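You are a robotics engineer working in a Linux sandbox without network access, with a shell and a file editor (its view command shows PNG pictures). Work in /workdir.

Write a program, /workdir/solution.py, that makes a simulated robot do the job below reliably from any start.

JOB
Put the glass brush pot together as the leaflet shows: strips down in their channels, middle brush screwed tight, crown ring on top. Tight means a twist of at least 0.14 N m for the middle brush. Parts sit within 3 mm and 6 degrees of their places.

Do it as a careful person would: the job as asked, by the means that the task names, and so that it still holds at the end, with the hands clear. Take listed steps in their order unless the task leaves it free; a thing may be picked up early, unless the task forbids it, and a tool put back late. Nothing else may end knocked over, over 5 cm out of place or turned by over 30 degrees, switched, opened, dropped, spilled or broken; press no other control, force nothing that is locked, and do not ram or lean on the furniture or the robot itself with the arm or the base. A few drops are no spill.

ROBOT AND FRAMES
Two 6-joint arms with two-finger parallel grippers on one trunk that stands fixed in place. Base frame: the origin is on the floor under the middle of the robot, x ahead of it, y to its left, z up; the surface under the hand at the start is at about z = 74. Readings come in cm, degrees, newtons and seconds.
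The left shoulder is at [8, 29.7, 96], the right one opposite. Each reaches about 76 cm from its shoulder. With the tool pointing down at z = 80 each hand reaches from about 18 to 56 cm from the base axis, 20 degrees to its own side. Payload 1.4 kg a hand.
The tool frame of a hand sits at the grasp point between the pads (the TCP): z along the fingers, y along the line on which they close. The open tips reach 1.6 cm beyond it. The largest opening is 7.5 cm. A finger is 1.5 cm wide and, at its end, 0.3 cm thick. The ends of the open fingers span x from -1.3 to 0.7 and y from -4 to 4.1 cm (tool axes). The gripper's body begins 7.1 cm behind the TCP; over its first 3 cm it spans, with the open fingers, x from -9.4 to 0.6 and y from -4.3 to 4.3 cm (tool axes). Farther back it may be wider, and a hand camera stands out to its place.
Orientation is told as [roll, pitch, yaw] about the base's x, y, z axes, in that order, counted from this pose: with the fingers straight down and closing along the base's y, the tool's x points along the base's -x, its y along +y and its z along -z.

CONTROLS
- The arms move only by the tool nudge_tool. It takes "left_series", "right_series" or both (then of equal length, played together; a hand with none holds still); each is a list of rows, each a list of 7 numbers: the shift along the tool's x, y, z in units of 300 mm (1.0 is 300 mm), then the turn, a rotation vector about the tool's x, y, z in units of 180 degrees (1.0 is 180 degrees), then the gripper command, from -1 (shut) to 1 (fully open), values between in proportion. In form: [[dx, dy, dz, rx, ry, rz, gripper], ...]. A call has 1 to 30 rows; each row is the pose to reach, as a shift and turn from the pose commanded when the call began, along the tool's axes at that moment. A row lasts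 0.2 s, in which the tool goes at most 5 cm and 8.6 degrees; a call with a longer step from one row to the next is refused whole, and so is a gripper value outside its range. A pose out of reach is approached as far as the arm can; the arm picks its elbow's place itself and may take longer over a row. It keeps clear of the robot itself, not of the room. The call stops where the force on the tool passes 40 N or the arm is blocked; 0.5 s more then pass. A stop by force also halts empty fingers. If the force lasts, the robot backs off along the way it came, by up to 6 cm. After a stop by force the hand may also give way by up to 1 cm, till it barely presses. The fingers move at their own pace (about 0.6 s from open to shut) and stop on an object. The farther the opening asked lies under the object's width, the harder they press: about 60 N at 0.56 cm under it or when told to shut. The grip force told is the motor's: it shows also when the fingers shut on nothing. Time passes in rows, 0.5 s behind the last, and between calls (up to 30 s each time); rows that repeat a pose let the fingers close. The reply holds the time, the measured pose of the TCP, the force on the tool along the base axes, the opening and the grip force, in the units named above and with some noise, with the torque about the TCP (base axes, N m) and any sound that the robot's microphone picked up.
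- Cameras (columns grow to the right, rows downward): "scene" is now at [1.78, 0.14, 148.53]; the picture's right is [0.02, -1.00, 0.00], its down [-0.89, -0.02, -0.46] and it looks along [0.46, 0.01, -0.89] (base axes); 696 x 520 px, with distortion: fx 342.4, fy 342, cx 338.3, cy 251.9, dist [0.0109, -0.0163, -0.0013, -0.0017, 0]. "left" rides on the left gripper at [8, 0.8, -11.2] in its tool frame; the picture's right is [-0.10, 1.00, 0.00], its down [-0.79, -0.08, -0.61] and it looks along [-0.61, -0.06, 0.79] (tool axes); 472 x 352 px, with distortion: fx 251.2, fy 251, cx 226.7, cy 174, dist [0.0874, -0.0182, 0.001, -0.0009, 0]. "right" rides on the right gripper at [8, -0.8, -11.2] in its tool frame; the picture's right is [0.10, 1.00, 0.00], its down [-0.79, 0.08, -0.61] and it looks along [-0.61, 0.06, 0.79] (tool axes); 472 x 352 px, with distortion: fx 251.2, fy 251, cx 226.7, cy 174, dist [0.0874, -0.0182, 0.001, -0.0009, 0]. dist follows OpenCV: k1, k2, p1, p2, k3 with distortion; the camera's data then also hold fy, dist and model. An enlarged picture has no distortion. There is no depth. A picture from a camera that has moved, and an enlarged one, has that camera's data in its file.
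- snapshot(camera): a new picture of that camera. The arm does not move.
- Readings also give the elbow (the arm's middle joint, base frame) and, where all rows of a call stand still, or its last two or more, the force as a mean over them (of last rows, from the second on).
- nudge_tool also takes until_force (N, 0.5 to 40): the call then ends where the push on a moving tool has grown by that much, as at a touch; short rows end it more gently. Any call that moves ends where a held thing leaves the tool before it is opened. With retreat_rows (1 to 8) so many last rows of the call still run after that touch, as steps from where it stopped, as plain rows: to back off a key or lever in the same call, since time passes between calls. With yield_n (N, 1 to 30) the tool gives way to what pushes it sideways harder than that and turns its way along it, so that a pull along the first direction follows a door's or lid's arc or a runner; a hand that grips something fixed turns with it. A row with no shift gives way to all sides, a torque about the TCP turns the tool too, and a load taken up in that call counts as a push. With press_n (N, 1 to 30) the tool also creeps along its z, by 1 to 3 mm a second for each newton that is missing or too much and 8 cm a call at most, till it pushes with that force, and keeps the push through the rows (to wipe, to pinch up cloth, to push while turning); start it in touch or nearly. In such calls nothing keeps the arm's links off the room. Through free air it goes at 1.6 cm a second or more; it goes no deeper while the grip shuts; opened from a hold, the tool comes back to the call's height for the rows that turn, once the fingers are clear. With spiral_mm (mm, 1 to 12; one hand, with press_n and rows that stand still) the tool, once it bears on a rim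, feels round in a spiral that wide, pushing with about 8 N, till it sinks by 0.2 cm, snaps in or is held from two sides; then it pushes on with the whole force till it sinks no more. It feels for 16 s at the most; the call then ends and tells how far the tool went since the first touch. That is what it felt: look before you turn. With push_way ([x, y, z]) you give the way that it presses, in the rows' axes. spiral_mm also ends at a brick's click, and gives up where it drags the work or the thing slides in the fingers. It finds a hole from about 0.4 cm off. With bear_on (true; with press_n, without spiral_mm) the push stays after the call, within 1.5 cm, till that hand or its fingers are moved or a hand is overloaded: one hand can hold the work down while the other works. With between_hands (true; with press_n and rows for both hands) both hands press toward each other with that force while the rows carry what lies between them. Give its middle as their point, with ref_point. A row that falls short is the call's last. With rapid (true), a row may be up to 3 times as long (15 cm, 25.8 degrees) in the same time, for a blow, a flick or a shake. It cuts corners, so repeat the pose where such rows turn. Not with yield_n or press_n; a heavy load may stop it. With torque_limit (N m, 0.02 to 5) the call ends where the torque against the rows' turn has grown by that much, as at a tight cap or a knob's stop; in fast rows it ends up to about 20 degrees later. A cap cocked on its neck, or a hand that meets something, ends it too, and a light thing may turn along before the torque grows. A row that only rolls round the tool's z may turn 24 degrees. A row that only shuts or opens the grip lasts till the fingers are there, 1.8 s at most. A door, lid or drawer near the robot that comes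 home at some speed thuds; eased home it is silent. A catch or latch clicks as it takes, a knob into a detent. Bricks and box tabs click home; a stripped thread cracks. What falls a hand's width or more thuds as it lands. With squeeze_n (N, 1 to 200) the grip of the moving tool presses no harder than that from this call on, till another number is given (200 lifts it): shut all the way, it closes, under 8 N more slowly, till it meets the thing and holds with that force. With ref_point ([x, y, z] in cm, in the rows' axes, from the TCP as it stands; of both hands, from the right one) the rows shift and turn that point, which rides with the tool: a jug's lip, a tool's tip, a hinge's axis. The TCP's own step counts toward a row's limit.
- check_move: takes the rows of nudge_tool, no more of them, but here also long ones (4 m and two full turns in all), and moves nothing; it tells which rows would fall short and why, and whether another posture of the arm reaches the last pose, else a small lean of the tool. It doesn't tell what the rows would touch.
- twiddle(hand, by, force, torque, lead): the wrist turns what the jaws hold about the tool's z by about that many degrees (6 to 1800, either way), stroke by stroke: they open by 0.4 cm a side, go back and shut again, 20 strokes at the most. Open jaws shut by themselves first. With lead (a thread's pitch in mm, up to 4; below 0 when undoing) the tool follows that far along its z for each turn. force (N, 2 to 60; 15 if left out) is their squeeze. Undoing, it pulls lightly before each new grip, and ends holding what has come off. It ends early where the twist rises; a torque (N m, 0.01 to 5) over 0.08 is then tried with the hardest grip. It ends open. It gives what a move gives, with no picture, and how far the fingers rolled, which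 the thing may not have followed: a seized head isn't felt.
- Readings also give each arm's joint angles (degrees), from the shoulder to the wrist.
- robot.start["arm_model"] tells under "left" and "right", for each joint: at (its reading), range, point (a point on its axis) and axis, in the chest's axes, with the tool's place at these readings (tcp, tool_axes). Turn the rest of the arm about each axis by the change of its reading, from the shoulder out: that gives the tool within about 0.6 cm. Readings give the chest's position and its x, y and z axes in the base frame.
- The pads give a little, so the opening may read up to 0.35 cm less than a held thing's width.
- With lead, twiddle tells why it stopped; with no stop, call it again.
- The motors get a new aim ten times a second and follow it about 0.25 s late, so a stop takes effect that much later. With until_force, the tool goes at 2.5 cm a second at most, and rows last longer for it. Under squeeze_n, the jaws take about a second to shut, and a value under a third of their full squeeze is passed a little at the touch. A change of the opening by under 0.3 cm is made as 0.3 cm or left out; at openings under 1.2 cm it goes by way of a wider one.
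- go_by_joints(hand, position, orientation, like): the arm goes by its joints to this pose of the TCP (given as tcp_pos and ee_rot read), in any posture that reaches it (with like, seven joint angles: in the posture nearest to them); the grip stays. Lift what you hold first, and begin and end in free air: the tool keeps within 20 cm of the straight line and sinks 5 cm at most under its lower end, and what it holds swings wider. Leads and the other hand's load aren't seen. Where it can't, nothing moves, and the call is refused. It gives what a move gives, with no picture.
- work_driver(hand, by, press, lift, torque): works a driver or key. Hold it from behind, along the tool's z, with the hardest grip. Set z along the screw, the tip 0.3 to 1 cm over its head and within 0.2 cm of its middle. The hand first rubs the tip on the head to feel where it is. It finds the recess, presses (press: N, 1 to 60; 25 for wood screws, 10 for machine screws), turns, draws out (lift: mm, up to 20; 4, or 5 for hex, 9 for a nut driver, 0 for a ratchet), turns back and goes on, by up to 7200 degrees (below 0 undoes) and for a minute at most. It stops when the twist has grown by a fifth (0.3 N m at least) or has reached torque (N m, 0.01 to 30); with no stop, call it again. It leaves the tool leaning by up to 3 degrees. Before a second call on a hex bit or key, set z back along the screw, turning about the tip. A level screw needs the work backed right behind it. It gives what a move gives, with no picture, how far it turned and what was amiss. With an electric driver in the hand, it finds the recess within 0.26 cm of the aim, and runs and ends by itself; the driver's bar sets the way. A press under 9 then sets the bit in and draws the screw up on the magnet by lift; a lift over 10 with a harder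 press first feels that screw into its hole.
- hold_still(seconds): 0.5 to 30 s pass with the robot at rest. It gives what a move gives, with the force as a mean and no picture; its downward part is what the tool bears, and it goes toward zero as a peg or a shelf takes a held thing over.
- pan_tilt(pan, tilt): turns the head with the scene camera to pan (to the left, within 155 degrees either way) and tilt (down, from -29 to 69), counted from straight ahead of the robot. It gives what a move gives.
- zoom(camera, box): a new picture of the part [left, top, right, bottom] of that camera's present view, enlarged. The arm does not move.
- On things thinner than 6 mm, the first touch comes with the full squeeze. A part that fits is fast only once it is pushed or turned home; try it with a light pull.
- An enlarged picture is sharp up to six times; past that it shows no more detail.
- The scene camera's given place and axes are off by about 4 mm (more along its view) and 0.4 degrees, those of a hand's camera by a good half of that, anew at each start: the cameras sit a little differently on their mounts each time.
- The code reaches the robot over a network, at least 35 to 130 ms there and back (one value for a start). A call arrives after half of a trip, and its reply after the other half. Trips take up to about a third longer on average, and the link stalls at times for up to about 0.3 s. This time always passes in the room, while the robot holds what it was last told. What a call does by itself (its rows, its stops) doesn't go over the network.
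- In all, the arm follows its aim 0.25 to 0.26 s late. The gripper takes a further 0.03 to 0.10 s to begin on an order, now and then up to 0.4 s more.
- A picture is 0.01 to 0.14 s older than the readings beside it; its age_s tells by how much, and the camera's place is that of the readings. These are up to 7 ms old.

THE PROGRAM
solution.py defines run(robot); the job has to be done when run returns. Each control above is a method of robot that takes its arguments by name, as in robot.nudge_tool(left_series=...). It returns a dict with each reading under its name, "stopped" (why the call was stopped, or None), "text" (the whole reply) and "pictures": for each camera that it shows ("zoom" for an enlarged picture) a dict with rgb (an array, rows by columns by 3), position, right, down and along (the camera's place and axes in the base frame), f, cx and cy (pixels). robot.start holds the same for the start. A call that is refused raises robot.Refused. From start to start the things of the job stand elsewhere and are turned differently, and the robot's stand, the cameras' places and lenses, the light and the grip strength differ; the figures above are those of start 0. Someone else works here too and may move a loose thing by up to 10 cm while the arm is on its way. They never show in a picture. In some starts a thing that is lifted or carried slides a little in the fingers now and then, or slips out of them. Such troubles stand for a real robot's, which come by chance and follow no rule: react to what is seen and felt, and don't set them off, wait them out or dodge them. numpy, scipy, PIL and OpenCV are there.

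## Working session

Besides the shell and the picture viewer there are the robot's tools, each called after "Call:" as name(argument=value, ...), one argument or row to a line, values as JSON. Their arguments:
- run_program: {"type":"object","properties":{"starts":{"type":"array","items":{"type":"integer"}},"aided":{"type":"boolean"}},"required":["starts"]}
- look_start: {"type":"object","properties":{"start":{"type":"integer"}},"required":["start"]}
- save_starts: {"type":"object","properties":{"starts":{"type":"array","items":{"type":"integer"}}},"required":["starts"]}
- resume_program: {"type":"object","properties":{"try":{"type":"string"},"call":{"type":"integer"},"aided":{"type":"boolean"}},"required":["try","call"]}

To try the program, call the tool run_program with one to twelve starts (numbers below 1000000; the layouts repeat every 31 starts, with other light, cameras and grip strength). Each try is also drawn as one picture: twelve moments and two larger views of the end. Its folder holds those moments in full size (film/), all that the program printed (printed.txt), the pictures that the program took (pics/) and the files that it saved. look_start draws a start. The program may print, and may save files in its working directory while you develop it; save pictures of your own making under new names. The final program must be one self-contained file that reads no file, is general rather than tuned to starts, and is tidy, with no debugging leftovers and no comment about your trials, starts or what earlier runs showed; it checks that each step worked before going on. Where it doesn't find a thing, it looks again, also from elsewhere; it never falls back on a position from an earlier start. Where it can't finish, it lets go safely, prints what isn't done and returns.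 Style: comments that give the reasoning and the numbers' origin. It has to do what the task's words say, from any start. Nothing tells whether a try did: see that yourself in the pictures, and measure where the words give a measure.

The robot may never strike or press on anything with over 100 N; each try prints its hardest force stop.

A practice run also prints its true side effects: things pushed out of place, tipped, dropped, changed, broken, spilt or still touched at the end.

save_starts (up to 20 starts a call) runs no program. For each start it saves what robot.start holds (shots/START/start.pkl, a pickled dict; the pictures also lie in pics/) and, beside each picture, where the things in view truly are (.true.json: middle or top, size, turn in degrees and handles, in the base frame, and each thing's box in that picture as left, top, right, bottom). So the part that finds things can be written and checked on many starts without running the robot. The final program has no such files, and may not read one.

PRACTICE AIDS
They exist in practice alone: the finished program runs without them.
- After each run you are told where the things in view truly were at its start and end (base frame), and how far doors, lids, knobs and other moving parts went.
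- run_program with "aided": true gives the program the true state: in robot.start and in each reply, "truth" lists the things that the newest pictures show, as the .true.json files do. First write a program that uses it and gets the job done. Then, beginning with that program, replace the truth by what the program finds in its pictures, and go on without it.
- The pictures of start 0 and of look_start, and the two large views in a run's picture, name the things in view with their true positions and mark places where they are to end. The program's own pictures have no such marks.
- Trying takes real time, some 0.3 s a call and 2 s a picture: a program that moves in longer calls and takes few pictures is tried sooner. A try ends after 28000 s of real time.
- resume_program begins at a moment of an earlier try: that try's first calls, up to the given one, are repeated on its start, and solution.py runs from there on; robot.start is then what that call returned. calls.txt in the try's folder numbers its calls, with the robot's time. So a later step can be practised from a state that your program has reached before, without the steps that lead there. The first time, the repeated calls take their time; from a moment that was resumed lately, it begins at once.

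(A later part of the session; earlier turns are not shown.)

```bash
cd /workdir && cat src/f_survey.py
```

```text
# ---------------------------------------------------------------- calibrating and finding things

def area(near, far, right, left, top=TABLE + 4):
    return Block((near, right, TABLE), (far, left, top))


# All that the arms can reach of the table, and its two halves, which overlap by a strip's length.
TABLE_AREA, LEFT_AREA, RIGHT_AREA = area(15, 100, -68, 64), area(15, 80, -14, 64), area(15, 76, -68, 2)
# Until all things are known, the arms stay above the tallest of them, the brush on its peg.
UNEXPLORED = area(15, 100, -75, 70, top=TABLE + 14)
# Spreads of a grasp in the tool's axes: as it comes out of a pick (a part pivots most easily about
# the line on which the fingers close), once it has been measured, and after it has slid.
GRIPPED, MEASURED, SLID = spread(0.4, (2.5, 6, 2.5)), spread(0.08, 0.6), spread((1.0, 0.4, 1.0), (4, 20, 4))


def largest_patch(mask):
    count, labels, stats, _ = cv2.connectedComponentsWithStats(cv2.morphologyEx(np.uint8(mask), cv2.MORPH_OPEN, np.ones((3, 3))))
    if count < 2:
        return np.zeros((0, 2))
    return np.argwhere(labels == 1 + stats[1:, cv2.CC_STAT_AREA].argmax())[:, ::-1]


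def turn_onto(direction, target, point):
    """The least turn about a point that takes one direction onto another."""
    turn = Rotation.align_vectors([target], [direction])[0].as_matrix()
    return frame(turn, point - turn @ point)


class Surveyor:
    """Fills the bench with what the cameras find."""

    def __init__(self, rig):
        self.rig, self.bench = rig, rig.bench
        self.overviews = {}          # the head's last picture of each half of the table
        self.correction = np.eye(4)  # takes the watching camera from its reckoned pose to its true one

    def settle_in(self):
        """Find the pot and the furniture, and calibrate the head's camera and both arms on the pot."""
        rig = self.rig
        rig.park(blocks=[PLATE, MAST, UNEXPLORED])
        for pan, tilt in ((0, 58), (15, 50), (-15, 64)):
            rig.robot.pan_tilt(pan=pan, tilt=tilt)
            rig.head = camera_pose(rig.robot.snapshot(camera="scene")["pictures"]["scene"])
            if self.find_pot():
                break
        else:
            raise Setback("the pot isn't to be seen")
        self.find_furniture()
        for arm in rig.arms:
            self.calibrate(arm)

    def find_pot(self):
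        rig = self.rig
        wide = rig.picture(None, TABLE_AREA.corners(), 0)
        patch = largest_patch(wide.map(tealness) > 0.5)
        if len(patch) < 500:
            return False
        x, y, _ = wide.at_height(patch.mean(0), Pot.RIM + Pot.FLOOR / 2)
        rough = shift(x, y, Pot.RIM)
        close = rig.picture(None, placed(rough, POT.rim), 2.0)
        found = max((fit(POT, [close], rough @ spin(Z, turn), spread((1, 1, 0.5), (0.6, 0.6, 8)), 1.0)
                     for turn in range(0, 60, 12)), key=lambda found: found.share)
        if found.share < 0.75:
            return False
        # The pot stands level at a known height, and that corrects the camera's given pose.
        correction = turn_onto(found.pose[:3, 2], UP, close.eye)
        correction[Z, 3] += Pot.RIM - (correction @ found.pose)[Z, 3]
        rig.head = correction @ rig.head
        self.bench.pot = Thing(POT, correction @ found.pose)
        return True

    def find_furniture(self):
        bench = self.bench
        wide = self.rig.picture(None, TABLE_AREA.corners(), 0)
        x, y, _ = bench.pot.pose[:3, 3]
        behind = shadow(wide, [area(x + 10, x + 45, y - 30, y + 30, TABLE + 20).corners()])
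        poses = Evidence(LEAFLET, [wide], [bench.covered(wide)]).hunt(behind, TABLE, 1000, 12)
        bench.furniture += [Thing(LEAFLET, pose) for pose in poses[:1]]
        for tray, side in ((STRIP_TRAY, area(22, 75, y + 10, 55)), (RING_TRAY, area(22, 75, -62, y - 10))):
            picture = self.rig.picture(None, side.corners(), 3)
            unknown = bench.covered(picture) | (picture.map(redness) > 0.5)
            for pose in Evidence(tray, [picture], [unknown]).hunt(shadow(picture, [side.corners()]), TABLE, 1500, 20)[:1]:
                bench.furniture.append(Thing(tray, fit(tray, [picture], pose, spread((1, 1, 0.02), (0.05, 0.05, 3)), 0.8).pose))
        cloth = largest_patch((wide.map(blueness) > 0.5) & shadow(wide, [TABLE_AREA.corners()]))
        if len(cloth) > 500:
            # A heap: low at its hem, and about 9 cm high from 5 cm farther in.
            low, high = np.percentile(wide.at_height(cloth, TABLE + 1.5)[:, :2], (1.5, 98.5), axis=0)
            bench.cloth = [area(low[X] + inset, high[X] - inset, low[Y] + inset, high[Y] - inset, TABLE + height)
                           for inset, height in ((1, 2), (3, 5), (6, 9))]

    def calibrate(self, arm):
        """Look at the pot from five postures, each unlike the earlier ones."""
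        rig, pot = self.rig, self.bench.pot
        blocks = self.bench.blocks() + [UNEXPLORED]
        visited = []
        while len(arm.sightings) < 5:
            if len(visited) == 10:
                raise Setback(f"the {arm.name} camera doesn't make out the pot")
            postures, _, shares = rig.viewpoints(arm, placed(pot.pose, POT.rim), (24, 40), (38, 80))
            # The first looks are the most uncertain: they keep farther off and take in more.
            early = len(arm.sightings) < 2
            scores = 100 * shares - length(postures - arm.joints) / 3
            if visited:
                scores += length((postures[:, None] - np.array(visited)) * (1, 1, 1, 1, 1, 0.6)).min(1)
            rig.go_to_best(arm, postures, scores, 5.0 if early else 3.5, blocks)
            visited.append(arm.joints)
            picture = rig.picture(arm, pot.corners, 5.0) if early else rig.picture(arm, placed(pot.pose, POT.rim), 2.5)
            self.sight_pot(arm, picture)
        rig.travel(arm, arm.parked, blocks=blocks)

    def sight_pot(self, arm, picture):
        """Fit the pot in a hand camera's picture. That calibrates the arm, and tells the camera's true pose."""
        pot, known = self.bench.pot.pose, len(arm.sightings)
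        picture.blockers = np.vstack([self.rig.bodies(self.rig.arms)] + [
            placed_balls(thing.pose, thing.part.balls) for thing in self.bench.seated])
        expected = pot
        if known < 2:
            patch = largest_patch(picture.map(tealness) > 0.5)
            outline = np.argwhere(shadow(picture, [self.bench.pot.corners]))[:, ::-1]
            if len(patch) < 500 or len(outline) < 500:
                return None
            expected = turn_onto(*unit(picture.rays([outline.mean(0), patch.mean(0)])), picture.eye) @ pot
        cm, degrees = (1.0, 3.0) if known < 3 else (0.5, 1.5) if known < 5 else (0.25, 0.7)
        found = search(POT, [picture], expected, spread(cm, degrees), 1.2 * cm, 25, 0.8)
        if found.share < 0.65 or found.count < 100:
            return None
        arm.calibrate(picture, pot, found.pose, found.covariance)
        return pot @ inverse(found.pose) @ picture.pose

    def known(self, part):
        return [thing for thing in self.bench.loose if thing.part is part]

    def update(self, part, count):
        """See to it that the bench knows where this many loose parts of the kind lie, or as many as are seen."""
        for side in (LEFT_AREA, RIGHT_AREA)[::1 if part is STRIP else -1]:
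            for _ in range(2):
                self.rig.park()
                wide = self.rig.picture(None, side.corners(), 0)
                self.forget(wide, side)
                anything = self.gather(part, count, None, wide, side)
                if len(self.known(part)) >= count:
                    return
                if not anything:
                    break
        if not self.known(part):
            self.scout(part)

    def forget(self, wide, side):
        """Drop the things at which the picture has changed by more than a square cm."""
        before, self.overviews[side] = self.overviews.get(side), wide
        if before is None:
            return
        plain = ~(wide.hidden() | before.hidden())
        for thing in list(self.bench.loose):
            colour = thing.part.skins[0].colour
            changed = (abs(wide.map(colour) - before.map(colour)) > 0.6) & plain
            inside = shadow(wide, [block.corners() for block in thing.blocks])
            if (changed & inside).sum() > max(1, 0.02 * thing.part.skins[0].area) * wide.scale(thing.pose[:3, 3]) ** 2:
                self.bench.loose.remove(thing)

    def scout(self, part):
        """The plate, the pot and the cloth hide some of the table from the head: go over it with the hands' cameras."""
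        rig = self.rig
        x, y, _ = self.bench.pot.pose[:3, 3]
        spots = [(26, 28), (x + 12, y + 8), (26, 0), (62, 36), (40, 52), (x + 10, y - 16), (26, -28), (50, -46)]
        for x, y in sorted(spots, key=lambda spot: (spot[1] < -5) == (part is STRIP)):
            arm, patch = rig.left if y > -5 else rig.right, area(x - 14, x + 14, y - 16, y + 16)
            rig.travel(rig.other(arm), rig.other(arm).parked)
            postures, eyes, shares = rig.viewpoints(arm, patch.corners(), (32, 48), (40, 90))
            rig.go_to_best(arm, postures, 40 * shares - length(eyes[:, :2] - (x, y)), 2.0, self.bench.blocks() + [UNEXPLORED])
            self.gather(part, 1, arm, rig.picture(arm, patch.corners(), 6), TABLE_AREA)
            if self.known(part):
                return

    def gather(self, part, count, camera, wide, side):
        """Examine all that looks like the part in a wide picture; tell whether there was anything."""
        where, covered = shadow(wide, [side.corners()]), self.bench.covered(wide)
        suspects = []
        while len(self.known(part)) + len(suspects) < count:
            evidence = Evidence(part, [wide], [covered])
            poses = evidence.hunt(where, part.floor)
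            if not poses or evidence.likeness(poses[0][None])[0] < part.faint:
                break
            rough = Thing(part, poses[0])
            covered = covered | shadow(wide, [block.corners() for block in rough.blocks], 1)
            suspects.append((rough, self.rig.picture(camera, rough.corners, 3.0)))
        for rough, first in suspects:
            self.examine(rough, first)
        return bool(suspects)

    def examine(self, rough, first):
        """One picture leaves depth and slant open, and a strip's ends look alike: look from other sides too."""
        rig, bench, part = self.rig, self.bench, rough.part
        middle = placed(rough.pose, [part.middle])[0]
        arm = rig.left if middle[Y] > -3 else rig.right
        points = placed(rough.pose, np.vstack([part.balls[::3, :3], part.corners[::4]]))
        pictures, best = [first], None
        for _ in range(2):
            postures, eyes, shares = rig.viewpoints(arm, points, (28, 42), (35, 85))
            earlier = unit(np.array([picture.eye for picture in pictures]) - middle)
            apart = np.degrees(np.arccos(np.minimum(unit(eyes - middle) @ earlier.T, 1))).min(1)
            sights = np.linspace(middle, eyes, 12, axis=1)[:, 1:]
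            open_view = room(bench.blocks(), np.concatenate([sights, np.zeros_like(sights[..., :1])], -1))
            scores = (60 * shares - abs(apart - 45) / 2 + 6 * np.minimum(open_view, 1.5) - length(eyes - middle) / 2
                      - abs(postures - arm.joints) @ REACH_PER_DEGREE / 15)
            rig.go_to_best(arm, postures, scores, 2.0, bench.blocks() + [UNEXPLORED])
            pictures.append(rig.picture(arm, rough.corners, 4.0))
            found = self.locate(rough, pictures)
            if found and (best is None or found.share > best.share):
                best = found
            if best and best.share > 0.8 * part.clear:
                break
        if best:
            # The hand's camera knows best where things lie for that hand; nothing lies below the table.
            pose = best.seen[1]
            pose = shift(z=max(TABLE - placed(pose, part.corners)[:, Z].min(), 0)) @ pose
            bench.loose.append(Thing(part, pose, doubt=ramp(best.share / part.clear, 0.8, 0.3)))

    def locate(self, rough, pictures):
        part = rough.part
        evidence = Evidence(part, pictures, [self.bench.covered(picture) for picture in pictures])
        poses = evidence.hunt(shadow(pictures[0], [rough.corners]), part.floor)
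        found = evidence.judge(poses, spread(0.5, (5, 5, 15)), 0.3) if poses else None
        return found if found and found.likeness > part.faint and found.share > 0.3 * part.clear else None

    def recognise(self, part, pictures, expected, covariance, without=None, slack=0.01):
        """Find a part again near where it is expected."""
        others = [block.corners() for thing in self.bench.loose + self.bench.seated
                  if thing.part is part and thing is not without for block in thing.blocks]
        evidence = Evidence(part, pictures, [picture.hidden() | shadow(picture, others) for picture in pictures])
        poses = [expected] + evidence.around(expected, covariance)[:3]
        return evidence.judge(poses, covariance, slack, expected)

    def watch(self, arm, seat, unlike=None):
        """Take the other hand's camera to where it sees, from the side, how the arm's part meets the pot."""
        rig, part, watcher = self.rig, arm.part, self.rig.other(arm)
        entry = seat[:3, 3] + part.entry * UP
        body = part.balls[np.linspace(0, len(part.balls) - 1, 8).astype(int), :3]
        marks = np.vstack([placed(arm.tool @ arm.grasp, body), placed(self.bench.pot.pose, POT.rim[::2]), [entry] * 3])
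        postures, eyes, shares = rig.viewpoints(watcher, marks, (22, 38), part.watched_from)
        holder, sights = arm.balls(arm.joints), unit(eyes - entry)
        scores = np.array([-40 * blocked(eye, marks, holder).mean() for eye in eyes]) + 60 * shares
        scores -= length(eyes - entry) / 3
        if unlike is not None:
            scores += 40 * np.minimum(length(np.cross(sights, unit(unlike - entry))), 0.85)
        elif part is STRIP:
            # Across the head's line of sight, and above all along the blade, where the slot is narrow.
            scores += 10 * length(np.cross(sights, unit(rig.head[:3, 3] - entry))) - 25 * (sights @ seat[:3, X]) ** 2
        for thing in self.bench.seated:
            scores -= 4 * np.maximum(2.5 - length(np.cross(placed(thing.pose, [(0, 0, 12.2)]) - entry, sights)), 0)
        # The holder's arm needs room on its way down too.
        lowered = arm.balls(arm.solve(shift(z=-part.entry / 2) @ arm.tool @ shift(z=-STANDOFF / 2)))
        scores -= 20 * np.maximum(5 - ball_gap(watcher.balls(postures), lowered), 0)
        # Where the pot isn't made out, the calibrated arm still tells the camera's pose to about 0.2 cm.
        self.correction = np.eye(4)
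        for _ in range(2):
            rig.go_to_best(watcher, postures, scores, 2.5, self.bench.blocks())
            picture = rig.picture(watcher, placed(self.bench.pot.pose, POT.rim), 1.5)
            true = self.sight_pot(watcher, picture)
            if true is not None:
                self.correction = true @ inverse(watcher.camera(watcher.joints, watcher.play))
                return
            scores -= 30 * (length(eyes - picture.eye) < 10)

    def at_pot(self, camera, points):
        """A picture of what stands over the pot, by the watching hand or (camera is None) by the head."""
        picture = self.rig.picture(camera, points[points[:, Z] > Pot.RIM - 6], 2.0)
        picture.lowest = Pot.RIM
        if camera:
            picture.pose = self.correction @ picture.pose
        return picture

    def see_held(self, arm, doubts, earlier=()):
        """Find the arm's part over the pot; what that differs from the readings is put down to the grasp.

        The doubts are the spreads of the grasp to try in turn. Earlier pictures count too if the arm hasn't moved.
        """
        part, expected = arm.part, arm.tool @ arm.grasp
        pictures = [self.at_pot(camera, placed(expected, part.balls[:, :3])) for camera in (self.rig.other(arm), None)]
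        for doubt in doubts:
            found = self.recognise(part, pictures + list(earlier), expected, carried(doubt, inverse(arm.grasp)))
            if found.share > 0.55 * part.clear:
                arm.grasp = inverse(arm.tool) @ found.pose
                return found, pictures[0]
        raise Setback(f"the {part.name} isn't where the hand should hold it")

    def measure_grasp(self, arm, seat):
        """Look from two sides at the part that hovers over a seat: with the head or, where the hand hides it, twice."""
        self.watch(arm, seat)
        grasp = arm.grasp
        found, first = self.see_held(arm, (GRIPPED, SLID))
        # The brush's frayed outline tells too little from above, however much of it is seen.
        if found.counts[1] < 25 or arm.part is BRUSH:
            self.watch(arm, seat, unlike=first.eye)
            arm.grasp = between(grasp, arm.grasp, 0.5)
            self.see_held(arm, (GRIPPED, SLID), [first])

    def find_seated(self, part):
        """Ask the head which seats hold a part; one that sticks out or lies askew counts as loose."""
        rig, bench = self.rig, self.bench
        rig.park()
        picture = self.at_pot(None, placed(bench.pot.pose, tube(0, 7, 0, 4).corners()))
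        bench.seated = [thing for thing in bench.seated if thing.part is not part]
        bench.loose = [thing for thing in bench.loose if not bench.in_pot(thing)]
        free = []
        for index, seat in enumerate(bench.pot.pose @ part.seats[:part.count]):
            found = search(part, [picture], seat, part.leeway, 0.5, 15, 0.85 * part.clear)
            miss = inverse(seat) @ found.pose
            if found.share < 0.6 * part.clear or found.count < 15:
                free.append(index)
            elif length(miss[:3, 3]) < 0.3 + BRUSH.THREAD * (part is BRUSH) and miss[Z, Z] > np.cos(np.radians(4)):
                bench.seated.append(Thing(part, found.pose))
            else:
                free.append(index)
                bench.loose.append(Thing(part, found.pose))
        return free
```

```bash
cd /workdir && cat src/g_plan.py src/h_job.py
```

```text
# ---------------------------------------------------------------- choosing grips

STANDOFF = 6.0  # a hand comes to a grip, and leaves it, this far along its fingers
LIFT = 7.0      # takes a part over the holders, and the brush off its peg
HOVER = 2.0     # above its entry a part is first looked at


class Hold:
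    """An arm's grip on a part, and how wide its fingers open for it."""

    def __init__(self, arm, pose, width, opening):
        self.arm, self.pose, self.width, self.opening = arm, pose, width, opening


class Planner:
    """Rates grips by the room that they leave. Scores are points, and -inf where a grip can't be had."""

    def __init__(self, rig):
        self.rig, self.bench = rig, rig.bench
        self.mishaps = []  # tool poses at which something went wrong
        self.places_known = {}

    def gaps(self, arm, tools, openings, blocks):
        """The arm's least gap at each pose; beyond the fingers it has to keep 0.6 cm more."""
        balls = arm.balls(arm.solve(tools), np.broadcast_to(openings, tools.shape[:-2]))
        balls[..., 3] += 0.6 * (balls[..., 3] > 1)
        return np.minimum(room(blocks, balls), own_gap(balls) + 1.2)

    def ease(self, arm, tools):
        """Up to three points for joints far from their ends all along a way (the second axis)."""
        least = joint_room(arm.solve(tools)).min(1)
        return np.where(least > 3, np.minimum(least, 15) / 5, -np.inf)

    def dread(self, tools):
        """Points off for being near an earlier mishap."""
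        points = np.zeros(tools.shape[:-2])
        for mishap in self.mishaps:
            cm, degrees = distance(mishap, tools)
            points += 3 * np.exp(-(cm / 3) ** 2 - (degrees / 35) ** 2)
        return points

    def picks(self, arm, thing):
        """For each of the part's grips, the score of picking the thing up, and the best way to do so."""
        part, blocks = thing.part, self.bench.blocks(without=thing)
        poses = (part.turns[:, None] @ part.grips.poses).reshape(-1, 4, 4)
        tools, widths = thing.pose @ poses, np.tile(part.grips.widths, len(part.turns))
        way = tools[:, None] @ shift(z=-np.array([0, 1.5, 3.5, STANDOFF]))
        scores = self.ease(arm, np.concatenate([way, shift(z=LIFT) @ tools[:, None]], 1))
        scores[room([], placed_balls(tools, hand_balls(widths))) < 0] = -np.inf
        # The fingers open as wide as there is room for, by up to 1.2 cm a side, with 0.4 to spare.
        spare, live = np.zeros(len(tools)), np.flatnonzero(scores > -np.inf)
        for side in (0.2, 0.6, 1.1, 1.6):
            gaps = self.gaps(arm, way[live], widths[live, None] + 2 * side, blocks).min(1, initial=9)
            if side == 0.2:
                scores[live] += 5 * np.minimum(gaps, 0.35)
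            live = live[gaps > 0]
            spare[live] = side
        scores = np.where(spare > 0.2, scores + 2.5 * spare - self.dread(tools) - 6 * thing.doubt, -np.inf)
        # What lies under something else had better wait.
        above = [block for other in self.bench.loose if other is not thing for block in other.blocks]
        if room(above, placed_balls(shift(z=np.array([1.5, 3.0])) @ thing.pose, part.balls)).min() < -0.2:
            scores -= 4
        # Between equals, the nearer arm takes it.
        scores -= length(thing.pose[:3, 3] - arm.foot[:3, 3]) / 40
        count = len(part.grips.poses)
        best = scores.reshape(-1, count).argmax(0) * count + np.arange(count)
        holds = [Hold(arm, poses[k], widths[k], widths[k] + 2 * max(spare[k] - 0.4, 0.4)) for k in best]
        return scores[best] - part.grips.costs, holds

    def places(self, arm, part, seats, poses, widths):
        """For seats (rows) and grips (columns), the score of putting the part in, and the height to let go at."""
        heights = np.unique(np.minimum([0.0, 0.7, 1.5, 2.5, 4.0, 6.0], part.drop))
        blocks = self.bench.blocks(loose=False) + [tube(-1.6, 1.6, Pot.FLOOR, 4.2).at(self.bench.pot.pose)] * (part is RING)
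        tools = (seats[:, None] @ poses).reshape(-1, 4, 4)
        widths = np.tile(widths, len(seats))
        way = shift(z=np.linspace(part.drop, part.entry + HOVER + 0.5, 3)) @ tools[:, None]
        scores, release = np.full((2, len(tools)), -np.inf)
        ease = self.ease(arm, way)
        live = np.flatnonzero(ease > -np.inf)
        live = live[self.gaps(arm, way[live], widths[live, None], blocks).min(1, initial=9) > 0.2]
        for height in heights[::-1]:
            out = shift(z=height) @ tools[live, None] @ shift(z=-np.array([0, 2.0, STANDOFF]))
            points = np.minimum(ease[live], self.ease(arm, out))
            live, out, points = (values[points > -np.inf] for values in (live, out, points))
            free = self.gaps(arm, out, widths[live, None] + 1.2, blocks).min(1, initial=9) > 0.15
            live = live[free]
            scores[live], release[live] = points[free] - 0.5 * height, height
        # It helps if the head sees the entry past the hand.
        for index in np.flatnonzero(scores > -np.inf) if part is STRIP else ():
            entry = placed(seats[index // len(poses)], [(0, 0, part.entry), (0, 0, part.entry + 3)])
            scores[index] -= blocked(self.rig.head[:3, 3], entry, arm.balls(arm.solve(way[index, -1]), 2.0)).mean()
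        return scores.reshape(len(seats), -1), release.reshape(len(seats), -1)

    def all_places(self, arm, part):
        """places for all seats and grips of a part; the pot doesn't move, so they are worked out once."""
        seats, grips = self.bench.pot.pose @ part.seats, part.grips
        if (arm, part) not in self.places_known:
            self.places_known[arm, part] = self.places(arm, part, seats, grips.poses, grips.widths)[0]
        return self.places_known[arm, part] - self.dread(seats[:, None] @ grips.poses)

    def choose(self, part, free):
        """Which loose part to take next, how, and for which of the free seats."""
        things, grips = [thing for thing in self.bench.loose if thing.part is part], part.grips
        options = {}
        for arm in self.rig.arms:
            onward = self.all_places(arm, part)[free]
            if part is STRIP:
                # Passing it to the other hand costs four points, and passing it back again as many more.
                others = self.all_places(self.rig.other(arm), part)[free] - grips.costs
                passed = np.where(grips.partners, others[:, None], -np.inf).max(2)
                onward = np.maximum(np.maximum(onward, passed - 4), -9)
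            for row, thing in enumerate(things):
                scores, holds = self.picks(arm, thing)
                for column, totals in enumerate(scores + onward):
                    if totals.max() > options.get((row, column), (-np.inf,))[0]:
                        options[row, column] = totals.max(), holds[totals.argmax()]
        if not options:
            raise Setback(f"no {part.name} is within reach")
        # Seats are dealt out so that the sum is best, and then the surest pair goes first.
        table = np.full((len(things), len(free)), -50.0)
        for pair, (score, _) in options.items():
            table[pair] = score
        row, column = max(zip(*linear_sum_assignment(table, maximize=True)), key=lambda pair: table[pair])
        return things[row], options[row, column][1], free[column]

    def seat_for(self, arm, free, wanted):
        """The seat that the arm can put its part in as it holds it, and the height to let go at; or None."""
        seats = self.bench.pot.pose @ arm.part.seats[free]
        scores, release = self.places(arm, arm.part, seats, inverse(arm.grasp)[None], np.array([arm.gap]))
        scores = scores[:, 0] - self.dread(seats @ inverse(arm.grasp)) + 2 * (np.array(free) == wanted)
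        best = scores.argmax()
        return (free[best], release[best, 0]) if scores[best] > (-2 if arm.part is STRIP else -np.inf) else None

    def meeting(self, giver, free, wanted):
        """Where the giver is to hold its part, and how the other hand takes it there."""
        part, taker, grips = giver.part, self.rig.other(giver), giver.part.grips
        scores = (self.all_places(taker, part)[free] + 2 * (np.array(free) == wanted)[:, None]).max(0)
        # A grip that fits no seat is still of use: the first hand can then take the part back another way.
        scores = np.maximum(scores, -12) - grips.costs
        out = shift(z=-np.array([0, 2.0, STANDOFF]))
        given = placed_balls(inverse(giver.grasp) @ out, hand_balls(np.full(3, giver.gap + 2.0)))
        coming = placed_balls(grips.poses[:, None] @ out, hand_balls(np.tile(grips.widths[:, None] + 2.4, 3)))
        for balls in (given, coming):
            balls[..., 3] += 0.5 * (balls[..., 3] > 1)
        gaps = np.array([min(ball_gap(given[0], balls).min(), ball_gap(given, balls[0]).min()) for balls in coming])
        scores = np.where(gaps > 0.5, scores + np.minimum(gaps, 2.5), -np.inf)
        # The hands meet above the table, so that nothing falls far, and not above the pot.
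        random, blocks = self.rig.random, self.bench.blocks()
        middles = random.uniform((32, -12, TABLE + 10), (56, 32, TABLE + 26), (12000, 3))
        middles = middles[length((middles - self.bench.pot.pose[:3, 3])[:, :2]) > 14]
        poses = frame(Rotation.random(len(middles), random).as_matrix(), middles) @ shift(*-part.middle)
        giving = self.ease(giver, (poses @ inverse(giver.grasp))[:, None] @ out[::2])
        poses, giving = poses[giving > 0], giving[giving > 0]
        for grip in [grip for grip in np.argsort(-scores)[:60] if scores[grip] > -np.inf]:
            tools = poses @ grips.poses[grip]
            points = giving + self.ease(taker, tools[:, None] @ out[::2]) - self.dread(tools) - poses[:, 2, 3] / 15
            for best in [best for best in np.argsort(-points)[:40] if points[best] > -np.inf]:
                arms = [arm.balls(arm.solve(tool @ out[::2]), 4.0)
                        for arm, tool in ((giver, poses[best] @ inverse(giver.grasp)), (taker, tools[best]))]
                apart = min(ball_gap(a[:, None, :11], b).min() for a, b in (arms, arms[::-1]))
                clear = min(room(blocks, np.vstack(arms)).min(), room(blocks, placed_balls(poses[best], part.balls)))
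                if min(apart, clear, own_gap(np.vstack(arms)).min() + 2) > 2.5:
                    return poses[best], Hold(taker, grips.poses[grip], grips.widths[grip], grips.widths[grip] + 2.4)
        raise Setback("the hands find no way to meet")

    def resting_place(self, arm):
        """The tool's pose that lays the arm's part down just above a free spot of the table."""
        part, random, blocks = arm.part, self.rig.random, self.bench.blocks()
        poses = shift(*random.uniform((28, -50), (60, 45), (3000, 2)).T) @ spin(Z, random.uniform(0, 360, 3000))
        poses = poses @ random.choice([rest for rest in part.rests if part is RING or rest[Z, Z] < 0.1], 3000)
        poses = poses @ shift(*-part.middle)
        poses[:, Z, 3] += TABLE + 1.0 - placed(poses, part.corners)[..., Z].min(-1)
        tools = poses @ inverse(arm.grasp)
        way = np.stack([tools, tools @ shift(z=-STANDOFF), shift(z=LIFT) @ tools], 1)
        live = np.flatnonzero(self.ease(arm, way) > 1)[:400]
        gaps = np.minimum(self.gaps(arm, way[live], arm.gap + 1.5, blocks).min(1, initial=9) * 3,
                          room(blocks, placed_balls(poses[live], part.balls), floor=0))
        if not len(live) or gaps.max() < 0:
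            raise Setback(f"there is no place to lay the {part.name} down")
        return tools[live[(np.minimum(gaps, 4) - length(tools[live, :3, 3] - (40, 0, TABLE)) / 20).argmax()]]

    def stroke(self, brush):
        """The arm that can turn the seated brush farthest at one go, and its tool's poses along that stroke."""
        grips, blocks, strokes = BRUSH.grips, self.bench.blocks(without=brush), []
        clockwise = shift(z=BRUSH.THREAD / 2) @ self.bench.pot.pose @ BRUSH.seats[::-1]
        for arm in self.rig.arms:
            for grip, cost in zip(grips.poses, grips.costs):
                tools = clockwise @ grip
                way = tools[:, None] @ shift(z=-np.array([0, STANDOFF]))
                points = self.ease(arm, way) - self.dread(tools)
                live = np.flatnonzero(points > -np.inf)
                points[live[self.gaps(arm, way[live], 5.5, blocks).min(1, initial=9) < 0.3]] = -np.inf
                for steps in (12, 9, 6, 4):
                    windows = (np.arange(len(tools))[:, None] + np.arange(steps + 1)) % len(tools)
                    best = windows[points[windows].min(1).argmax()]
                    # The steeper the hand, the smaller the circle that it has to go round.
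                    strokes.append((points[best].min() + steps - 3 * cost - 2 * grip[2, 2], arm, tools[best]))
        score, arm, tools = max(strokes, key=lambda stroke: stroke[0])
        if score == -np.inf:
            raise Setback("no hand can turn the middle brush")
        return arm, tools


# ---------------------------------------------------------------- the job

# The stop on torque counts from the start of a stroke, where the reading is off by up to 0.1 N m;
# 0.3 leaves the 0.14 that is asked for well behind even then.
TIGHT = 0.3


class Job:
    """The steps of the leaflet, each checked before the next."""

    def __init__(self, robot):
        self.bench = Bench()
        self.rig = Rig(robot, self.bench)
        self.surveyor, self.planner = Surveyor(self.rig), Planner(self.rig)
        self.attempt = None  # the tool's pose that the present step is after
        self.undone = ["strips down in their channels", "middle brush on its post", "middle brush tight", "crown ring on top"]

    def do(self):
        self.persist(self.surveyor.settle_in, 3)
        # These two are in the arms' way from the start.
        for part in (BRUSH, RING):
            self.persist(lambda: self.surveyor.update(part, 1), 3)
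        for step, setbacks in ((lambda: self.fit_all(STRIP), 20), (lambda: self.fit_all(BRUSH), 8),
                               (self.tighten, 4), (lambda: self.fit_all(RING), 8)):
            self.persist(step, setbacks)
            self.undone.pop(0)

    def persist(self, step, setbacks):
        """Do a step, mending so many setbacks on the way."""
        for count in range(setbacks + 1):
            try:
                if count:
                    self.draw_back()
                return step()
            except Setback as why:
                print(f"Setback: {why}.")
                if count == setbacks:
                    raise
                if self.attempt is not None:
                    self.planner.mishaps.append(self.attempt)
                    self.attempt = None

    @property
    def holder(self):
        return next((arm for arm in self.rig.arms if arm.part), None)

    def draw_back(self):
        """After a setback: lift a held part clear, take empty hands off what they are at, and park them."""
        rig = self.rig
        for arm in sorted(rig.arms, key=lambda arm: arm.part is not None):
            if arm.part:
                self.lift(arm, 0)
            elif arm.engaged:
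                self.let_go(arm)
        for arm in rig.arms:
            if self.holder and not arm.part:
                rig.travel(arm, arm.parked)

    def take(self, hold, thing):
        """Close a hand on a thing, which lies on the table or is in the other hand."""
        rig, arm, part = self.rig, hold.arm, thing.part
        self.attempt, arm.opening = thing.pose @ hold.pose, hold.opening
        rig.travel(arm, arm.solve(self.attempt @ shift(z=-STANDOFF)))
        # A last look from close by takes out the arm's errors, and shows whether the thing is still there.
        pictures = [rig.picture(arm, thing.corners, 2.0)]
        giver = rig.other(arm)
        covariance = carried(spread(0.35, 3), shift(*part.middle))
        if giver.part:
            pictures.append(rig.picture(None, thing.corners, 2.0))
            covariance = carried(spread(0.5, (3, 8, 3)), inverse(giver.grasp))
        found = self.surveyor.recognise(part, pictures, thing.pose, covariance, thing, slack=0.3)
        if found.share < 0.45 * part.clear or (not giver.part and part.apart(found.pose, thing.pose) > 1.8):
            raise Setback(f"the {part.name} isn't where it was")
        self.close_on(arm, found.pose @ hold.pose, hold.width, 200)
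        arm.part, arm.grasp, giver.part = part, inverse(hold.pose), None

    def close_on(self, arm, tool, width, squeeze):
        """From the standoff, go in along the fingers and shut them on something of that width."""
        rig, arm.engaged = self.rig, True
        rig.reach(arm, tool @ shift(z=-2.5), (0.25, 0.2, 0.5))
        rig.reach(arm, tool, 0.15, pace=1.0)
        rig.grip(arm, 0, squeeze_n=squeeze)
        # The pads give by up to 0.35.
        if not -0.5 < arm.gap - width < 0.35:
            raise Setback(f"the fingers closed to {arm.gap:.1f} cm on something {width:.1f} cm wide")

    def let_go(self, arm, by=1.2):
        """Open the fingers a little and draw them back."""
        arm.part = None
        if arm.opening == 0:
            self.rig.grip(arm, arm.gap + by + 0.2)
        arm.engaged = False
        self.rig.line(arm, arm.tool @ shift(z=-STANDOFF))

    def lift(self, arm, height):
        """Raise the held part by that much, and in any case off the table and out of the pot."""
        held = Thing(arm.part, arm.tool @ arm.grasp)
        clear = Pot.RIM + (Pot.POST if arm.part is not STRIP else 0) + HOVER if self.bench.in_pot(held) else TABLE + 5
        height = max(height, clear - held.corners[:, Z].min())
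        if height > 0.3 and self.rig.line(arm, shift(z=height) @ arm.tool):
            raise Setback(f"the {arm.part.name} didn't come along")

    def pick_up(self, part, free):
        """Take the loose part that is easiest to get to one of the free seats, and tell which seat that is."""
        self.surveyor.update(part, len(free) if part is STRIP else 1)
        thing, hold, seat = self.planner.choose(part, free)
        self.rig.travel(self.rig.other(hold.arm), self.rig.other(hold.arm).parked)
        try:
            self.take(hold, thing)
        finally:
            self.bench.loose.remove(thing)
        self.lift(hold.arm, LIFT)
        return seat

    def pass_on(self, free, wanted):
        """Give the held part to the other hand, which takes it by a grip that suits a seat better."""
        rig, giver = self.rig, self.holder
        pose, hold = self.planner.meeting(giver, free, wanted)
        rig.travel(giver, giver.solve(pose @ inverse(giver.grasp)))
        self.take(hold, Thing(giver.part, giver.tool @ giver.grasp))
        self.let_go(giver, 2.0)
        rig.travel(giver, giver.parked)

    def lay_down(self):
        rig, arm = self.rig, self.holder
        tool = self.planner.resting_place(arm)
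        rig.travel(arm, arm.solve(shift(z=LIFT) @ tool))
        rig.line(arm, tool, pace=1.0)
        self.let_go(arm)

    def fit_all(self, part):
        """Fill the part's seats. Which are filled is never taken on trust, but seen anew after each part."""
        free, wanted = None, None
        for _ in range(3 * part.count + 2):
            if not self.holder:
                free = self.surveyor.find_seated(part)
                if not free:
                    return
                self.free = free if part is STRIP else list(range(len(part.seats)))
                self.fumbles = 0
                wanted = self.pick_up(part, self.free)
            # A part that has failed to go in three times as it is held gets a fresh start on the table.
            self.fumbles += 1
            choice = None
            if self.fumbles <= 3:
                choice = self.planner.seat_for(self.holder, self.free, wanted)
                for _ in range(2 if part is STRIP else 0):
                    if not choice:
                        self.pass_on(self.free, wanted)
                        choice = self.planner.seat_for(self.holder, self.free, wanted)
            if choice:
                self.put_in(self.holder, self.bench.pot.pose @ part.seats[choice[0]], choice[1])
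            else:
                self.lay_down()
        raise Setback(f"the {part.name} doesn't stay in its place")

    def line_up(self, arm, seat):
        """Bring the part to just above its entry, and on the seat's axis."""
        rig, part = self.rig, arm.part
        rig.travel(arm, arm.solve(shift(z=part.entry + HOVER) @ seat @ inverse(arm.grasp)))
        self.surveyor.measure_grasp(arm, seat)
        goal, tolerance = shift(z=part.entry + 0.45) @ seat, np.r_[part.capture, 0.25]
        for _ in range(5):
            rig.reach(arm, goal @ inverse(arm.grasp), 0.7 * tolerance, pace=0.7)
            miss = to_twist(inverse(goal) @ self.surveyor.see_held(arm, (MEASURED, GRIPPED, SLID))[0].pose)
            if (abs(miss) < np.r_[tolerance, np.radians((1.5, 1.5, 2.5))]).all():
                return
        raise Setback(f"the {part.name} doesn't come to rest over its place")

    def put_in(self, arm, seat, release):
        """Enter the part, see that it has entered, lower it to the release height and let it slide home."""
        rig, part = self.rig, arm.part

        def lower(height, pace):
            if rig.line(arm, shift(z=height) @ seat @ inverse(arm.grasp), pace):
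                raise Setback(f"the {part.name} met something on its way in")

        self.attempt = seat @ inverse(arm.grasp)
        self.line_up(arm, seat)
        # The soft arm trails by up to 1 cm, so it is sent 2.2 deep to get at least 1 deep.
        lower(part.entry - 0.6, 0.35)
        lower(part.entry - 2.2, 0.6)
        miss = to_twist(inverse(seat) @ self.surveyor.see_held(arm, (GRIPPED, SLID))[0].pose)
        if miss[Z] > part.entry - 1.0 or (abs(miss[:2]) > 3.5 * np.array(part.capture)).any():
            raise Setback(f"the {part.name} missed its place")
        lower(release + BRUSH.THREAD * (part is BRUSH), 1.0)
        self.let_go(arm)
        self.bench.seated.append(Thing(part, seat))
        self.attempt = None

    def tighten(self):
        """Turn the knob clockwise stroke by stroke, till a stroke with a fresh grip is stopped by the torque at once.

        A hand can't stand upright over the pot, so it goes round the post's axis aslant.
        """
        rig, pot = self.rig, self.bench.pot.pose
        brush = next(thing for thing in self.bench.seated if thing.part is BRUSH)
        rig.park()
        arm, tools = self.planner.stroke(brush)
        span, width = 10 * (len(tools) - 1), BRUSH.grips.widths[0]

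        def go_round(degrees, down, pace, **options):
            start, lead = arm.tool, arm.aim - arm.joints
            stopped = rig.glide(arm, lambda shares: lead + arm.solve(
                pot @ shift(z=-down * np.minimum(4 * shares, 1)) @ spin(Z, degrees * shares) @ inverse(pot) @ start), pace, **options)
            return stopped, distance(start, arm.tool)[1]

        self.attempt, arm.opening = tools[0], width + 2.4
        rig.travel(arm, arm.solve(tools[0] @ shift(z=-STANDOFF)))
        self.close_on(arm, tools[0], width, 25)
        # The thread is about three turns long; five are allowed for.
        for _ in range(5 * 360 // span):
            # Aimed 0.3 lower, the soft arm bears on the thread with about 1 N.
            stopped, turned = go_round(-span, 0.3, 3, torque_limit=TIGHT)
            if stopped and "torque" not in stopped:
                raise Setback(f"the hand was stopped as it turned the knob ({stopped})")
            if stopped and turned < 10:
                break
            rig.grip(arm, width + 2.4)
            go_round(turned, 0, 6)
            rig.reach(arm, tools[0], 0.2)
            rig.grip(arm, 0)
        else:
            raise Setback("the middle brush doesn't get tight")
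        self.let_go(arm, 2.2)
        self.attempt = None
        self.surveyor.find_seated(BRUSH)
        if not any(thing.part is BRUSH and thing.pose[Z, 3] < Pot.RIM + Pot.FLOOR + 0.3 for thing in self.bench.seated):
            raise Setback("the middle brush is tight before it is down")

    def wind_up(self):
        """Leave nothing in the hands, and the hands clear of everything."""
        for step in (self.draw_back, self.lay_down, self.rig.park):
            try:
                if self.holder or step != self.lay_down:
                    step()
            except Setback as why:
                print(f"Setback: {why}.")


def run(robot):
    job = Job(robot)
    try:
        job.do()
        print("The brush pot is put together.")
    except Setback:
        job.wind_up()
        print("Not done: " + "; ".join(job.undone) + ".")
```

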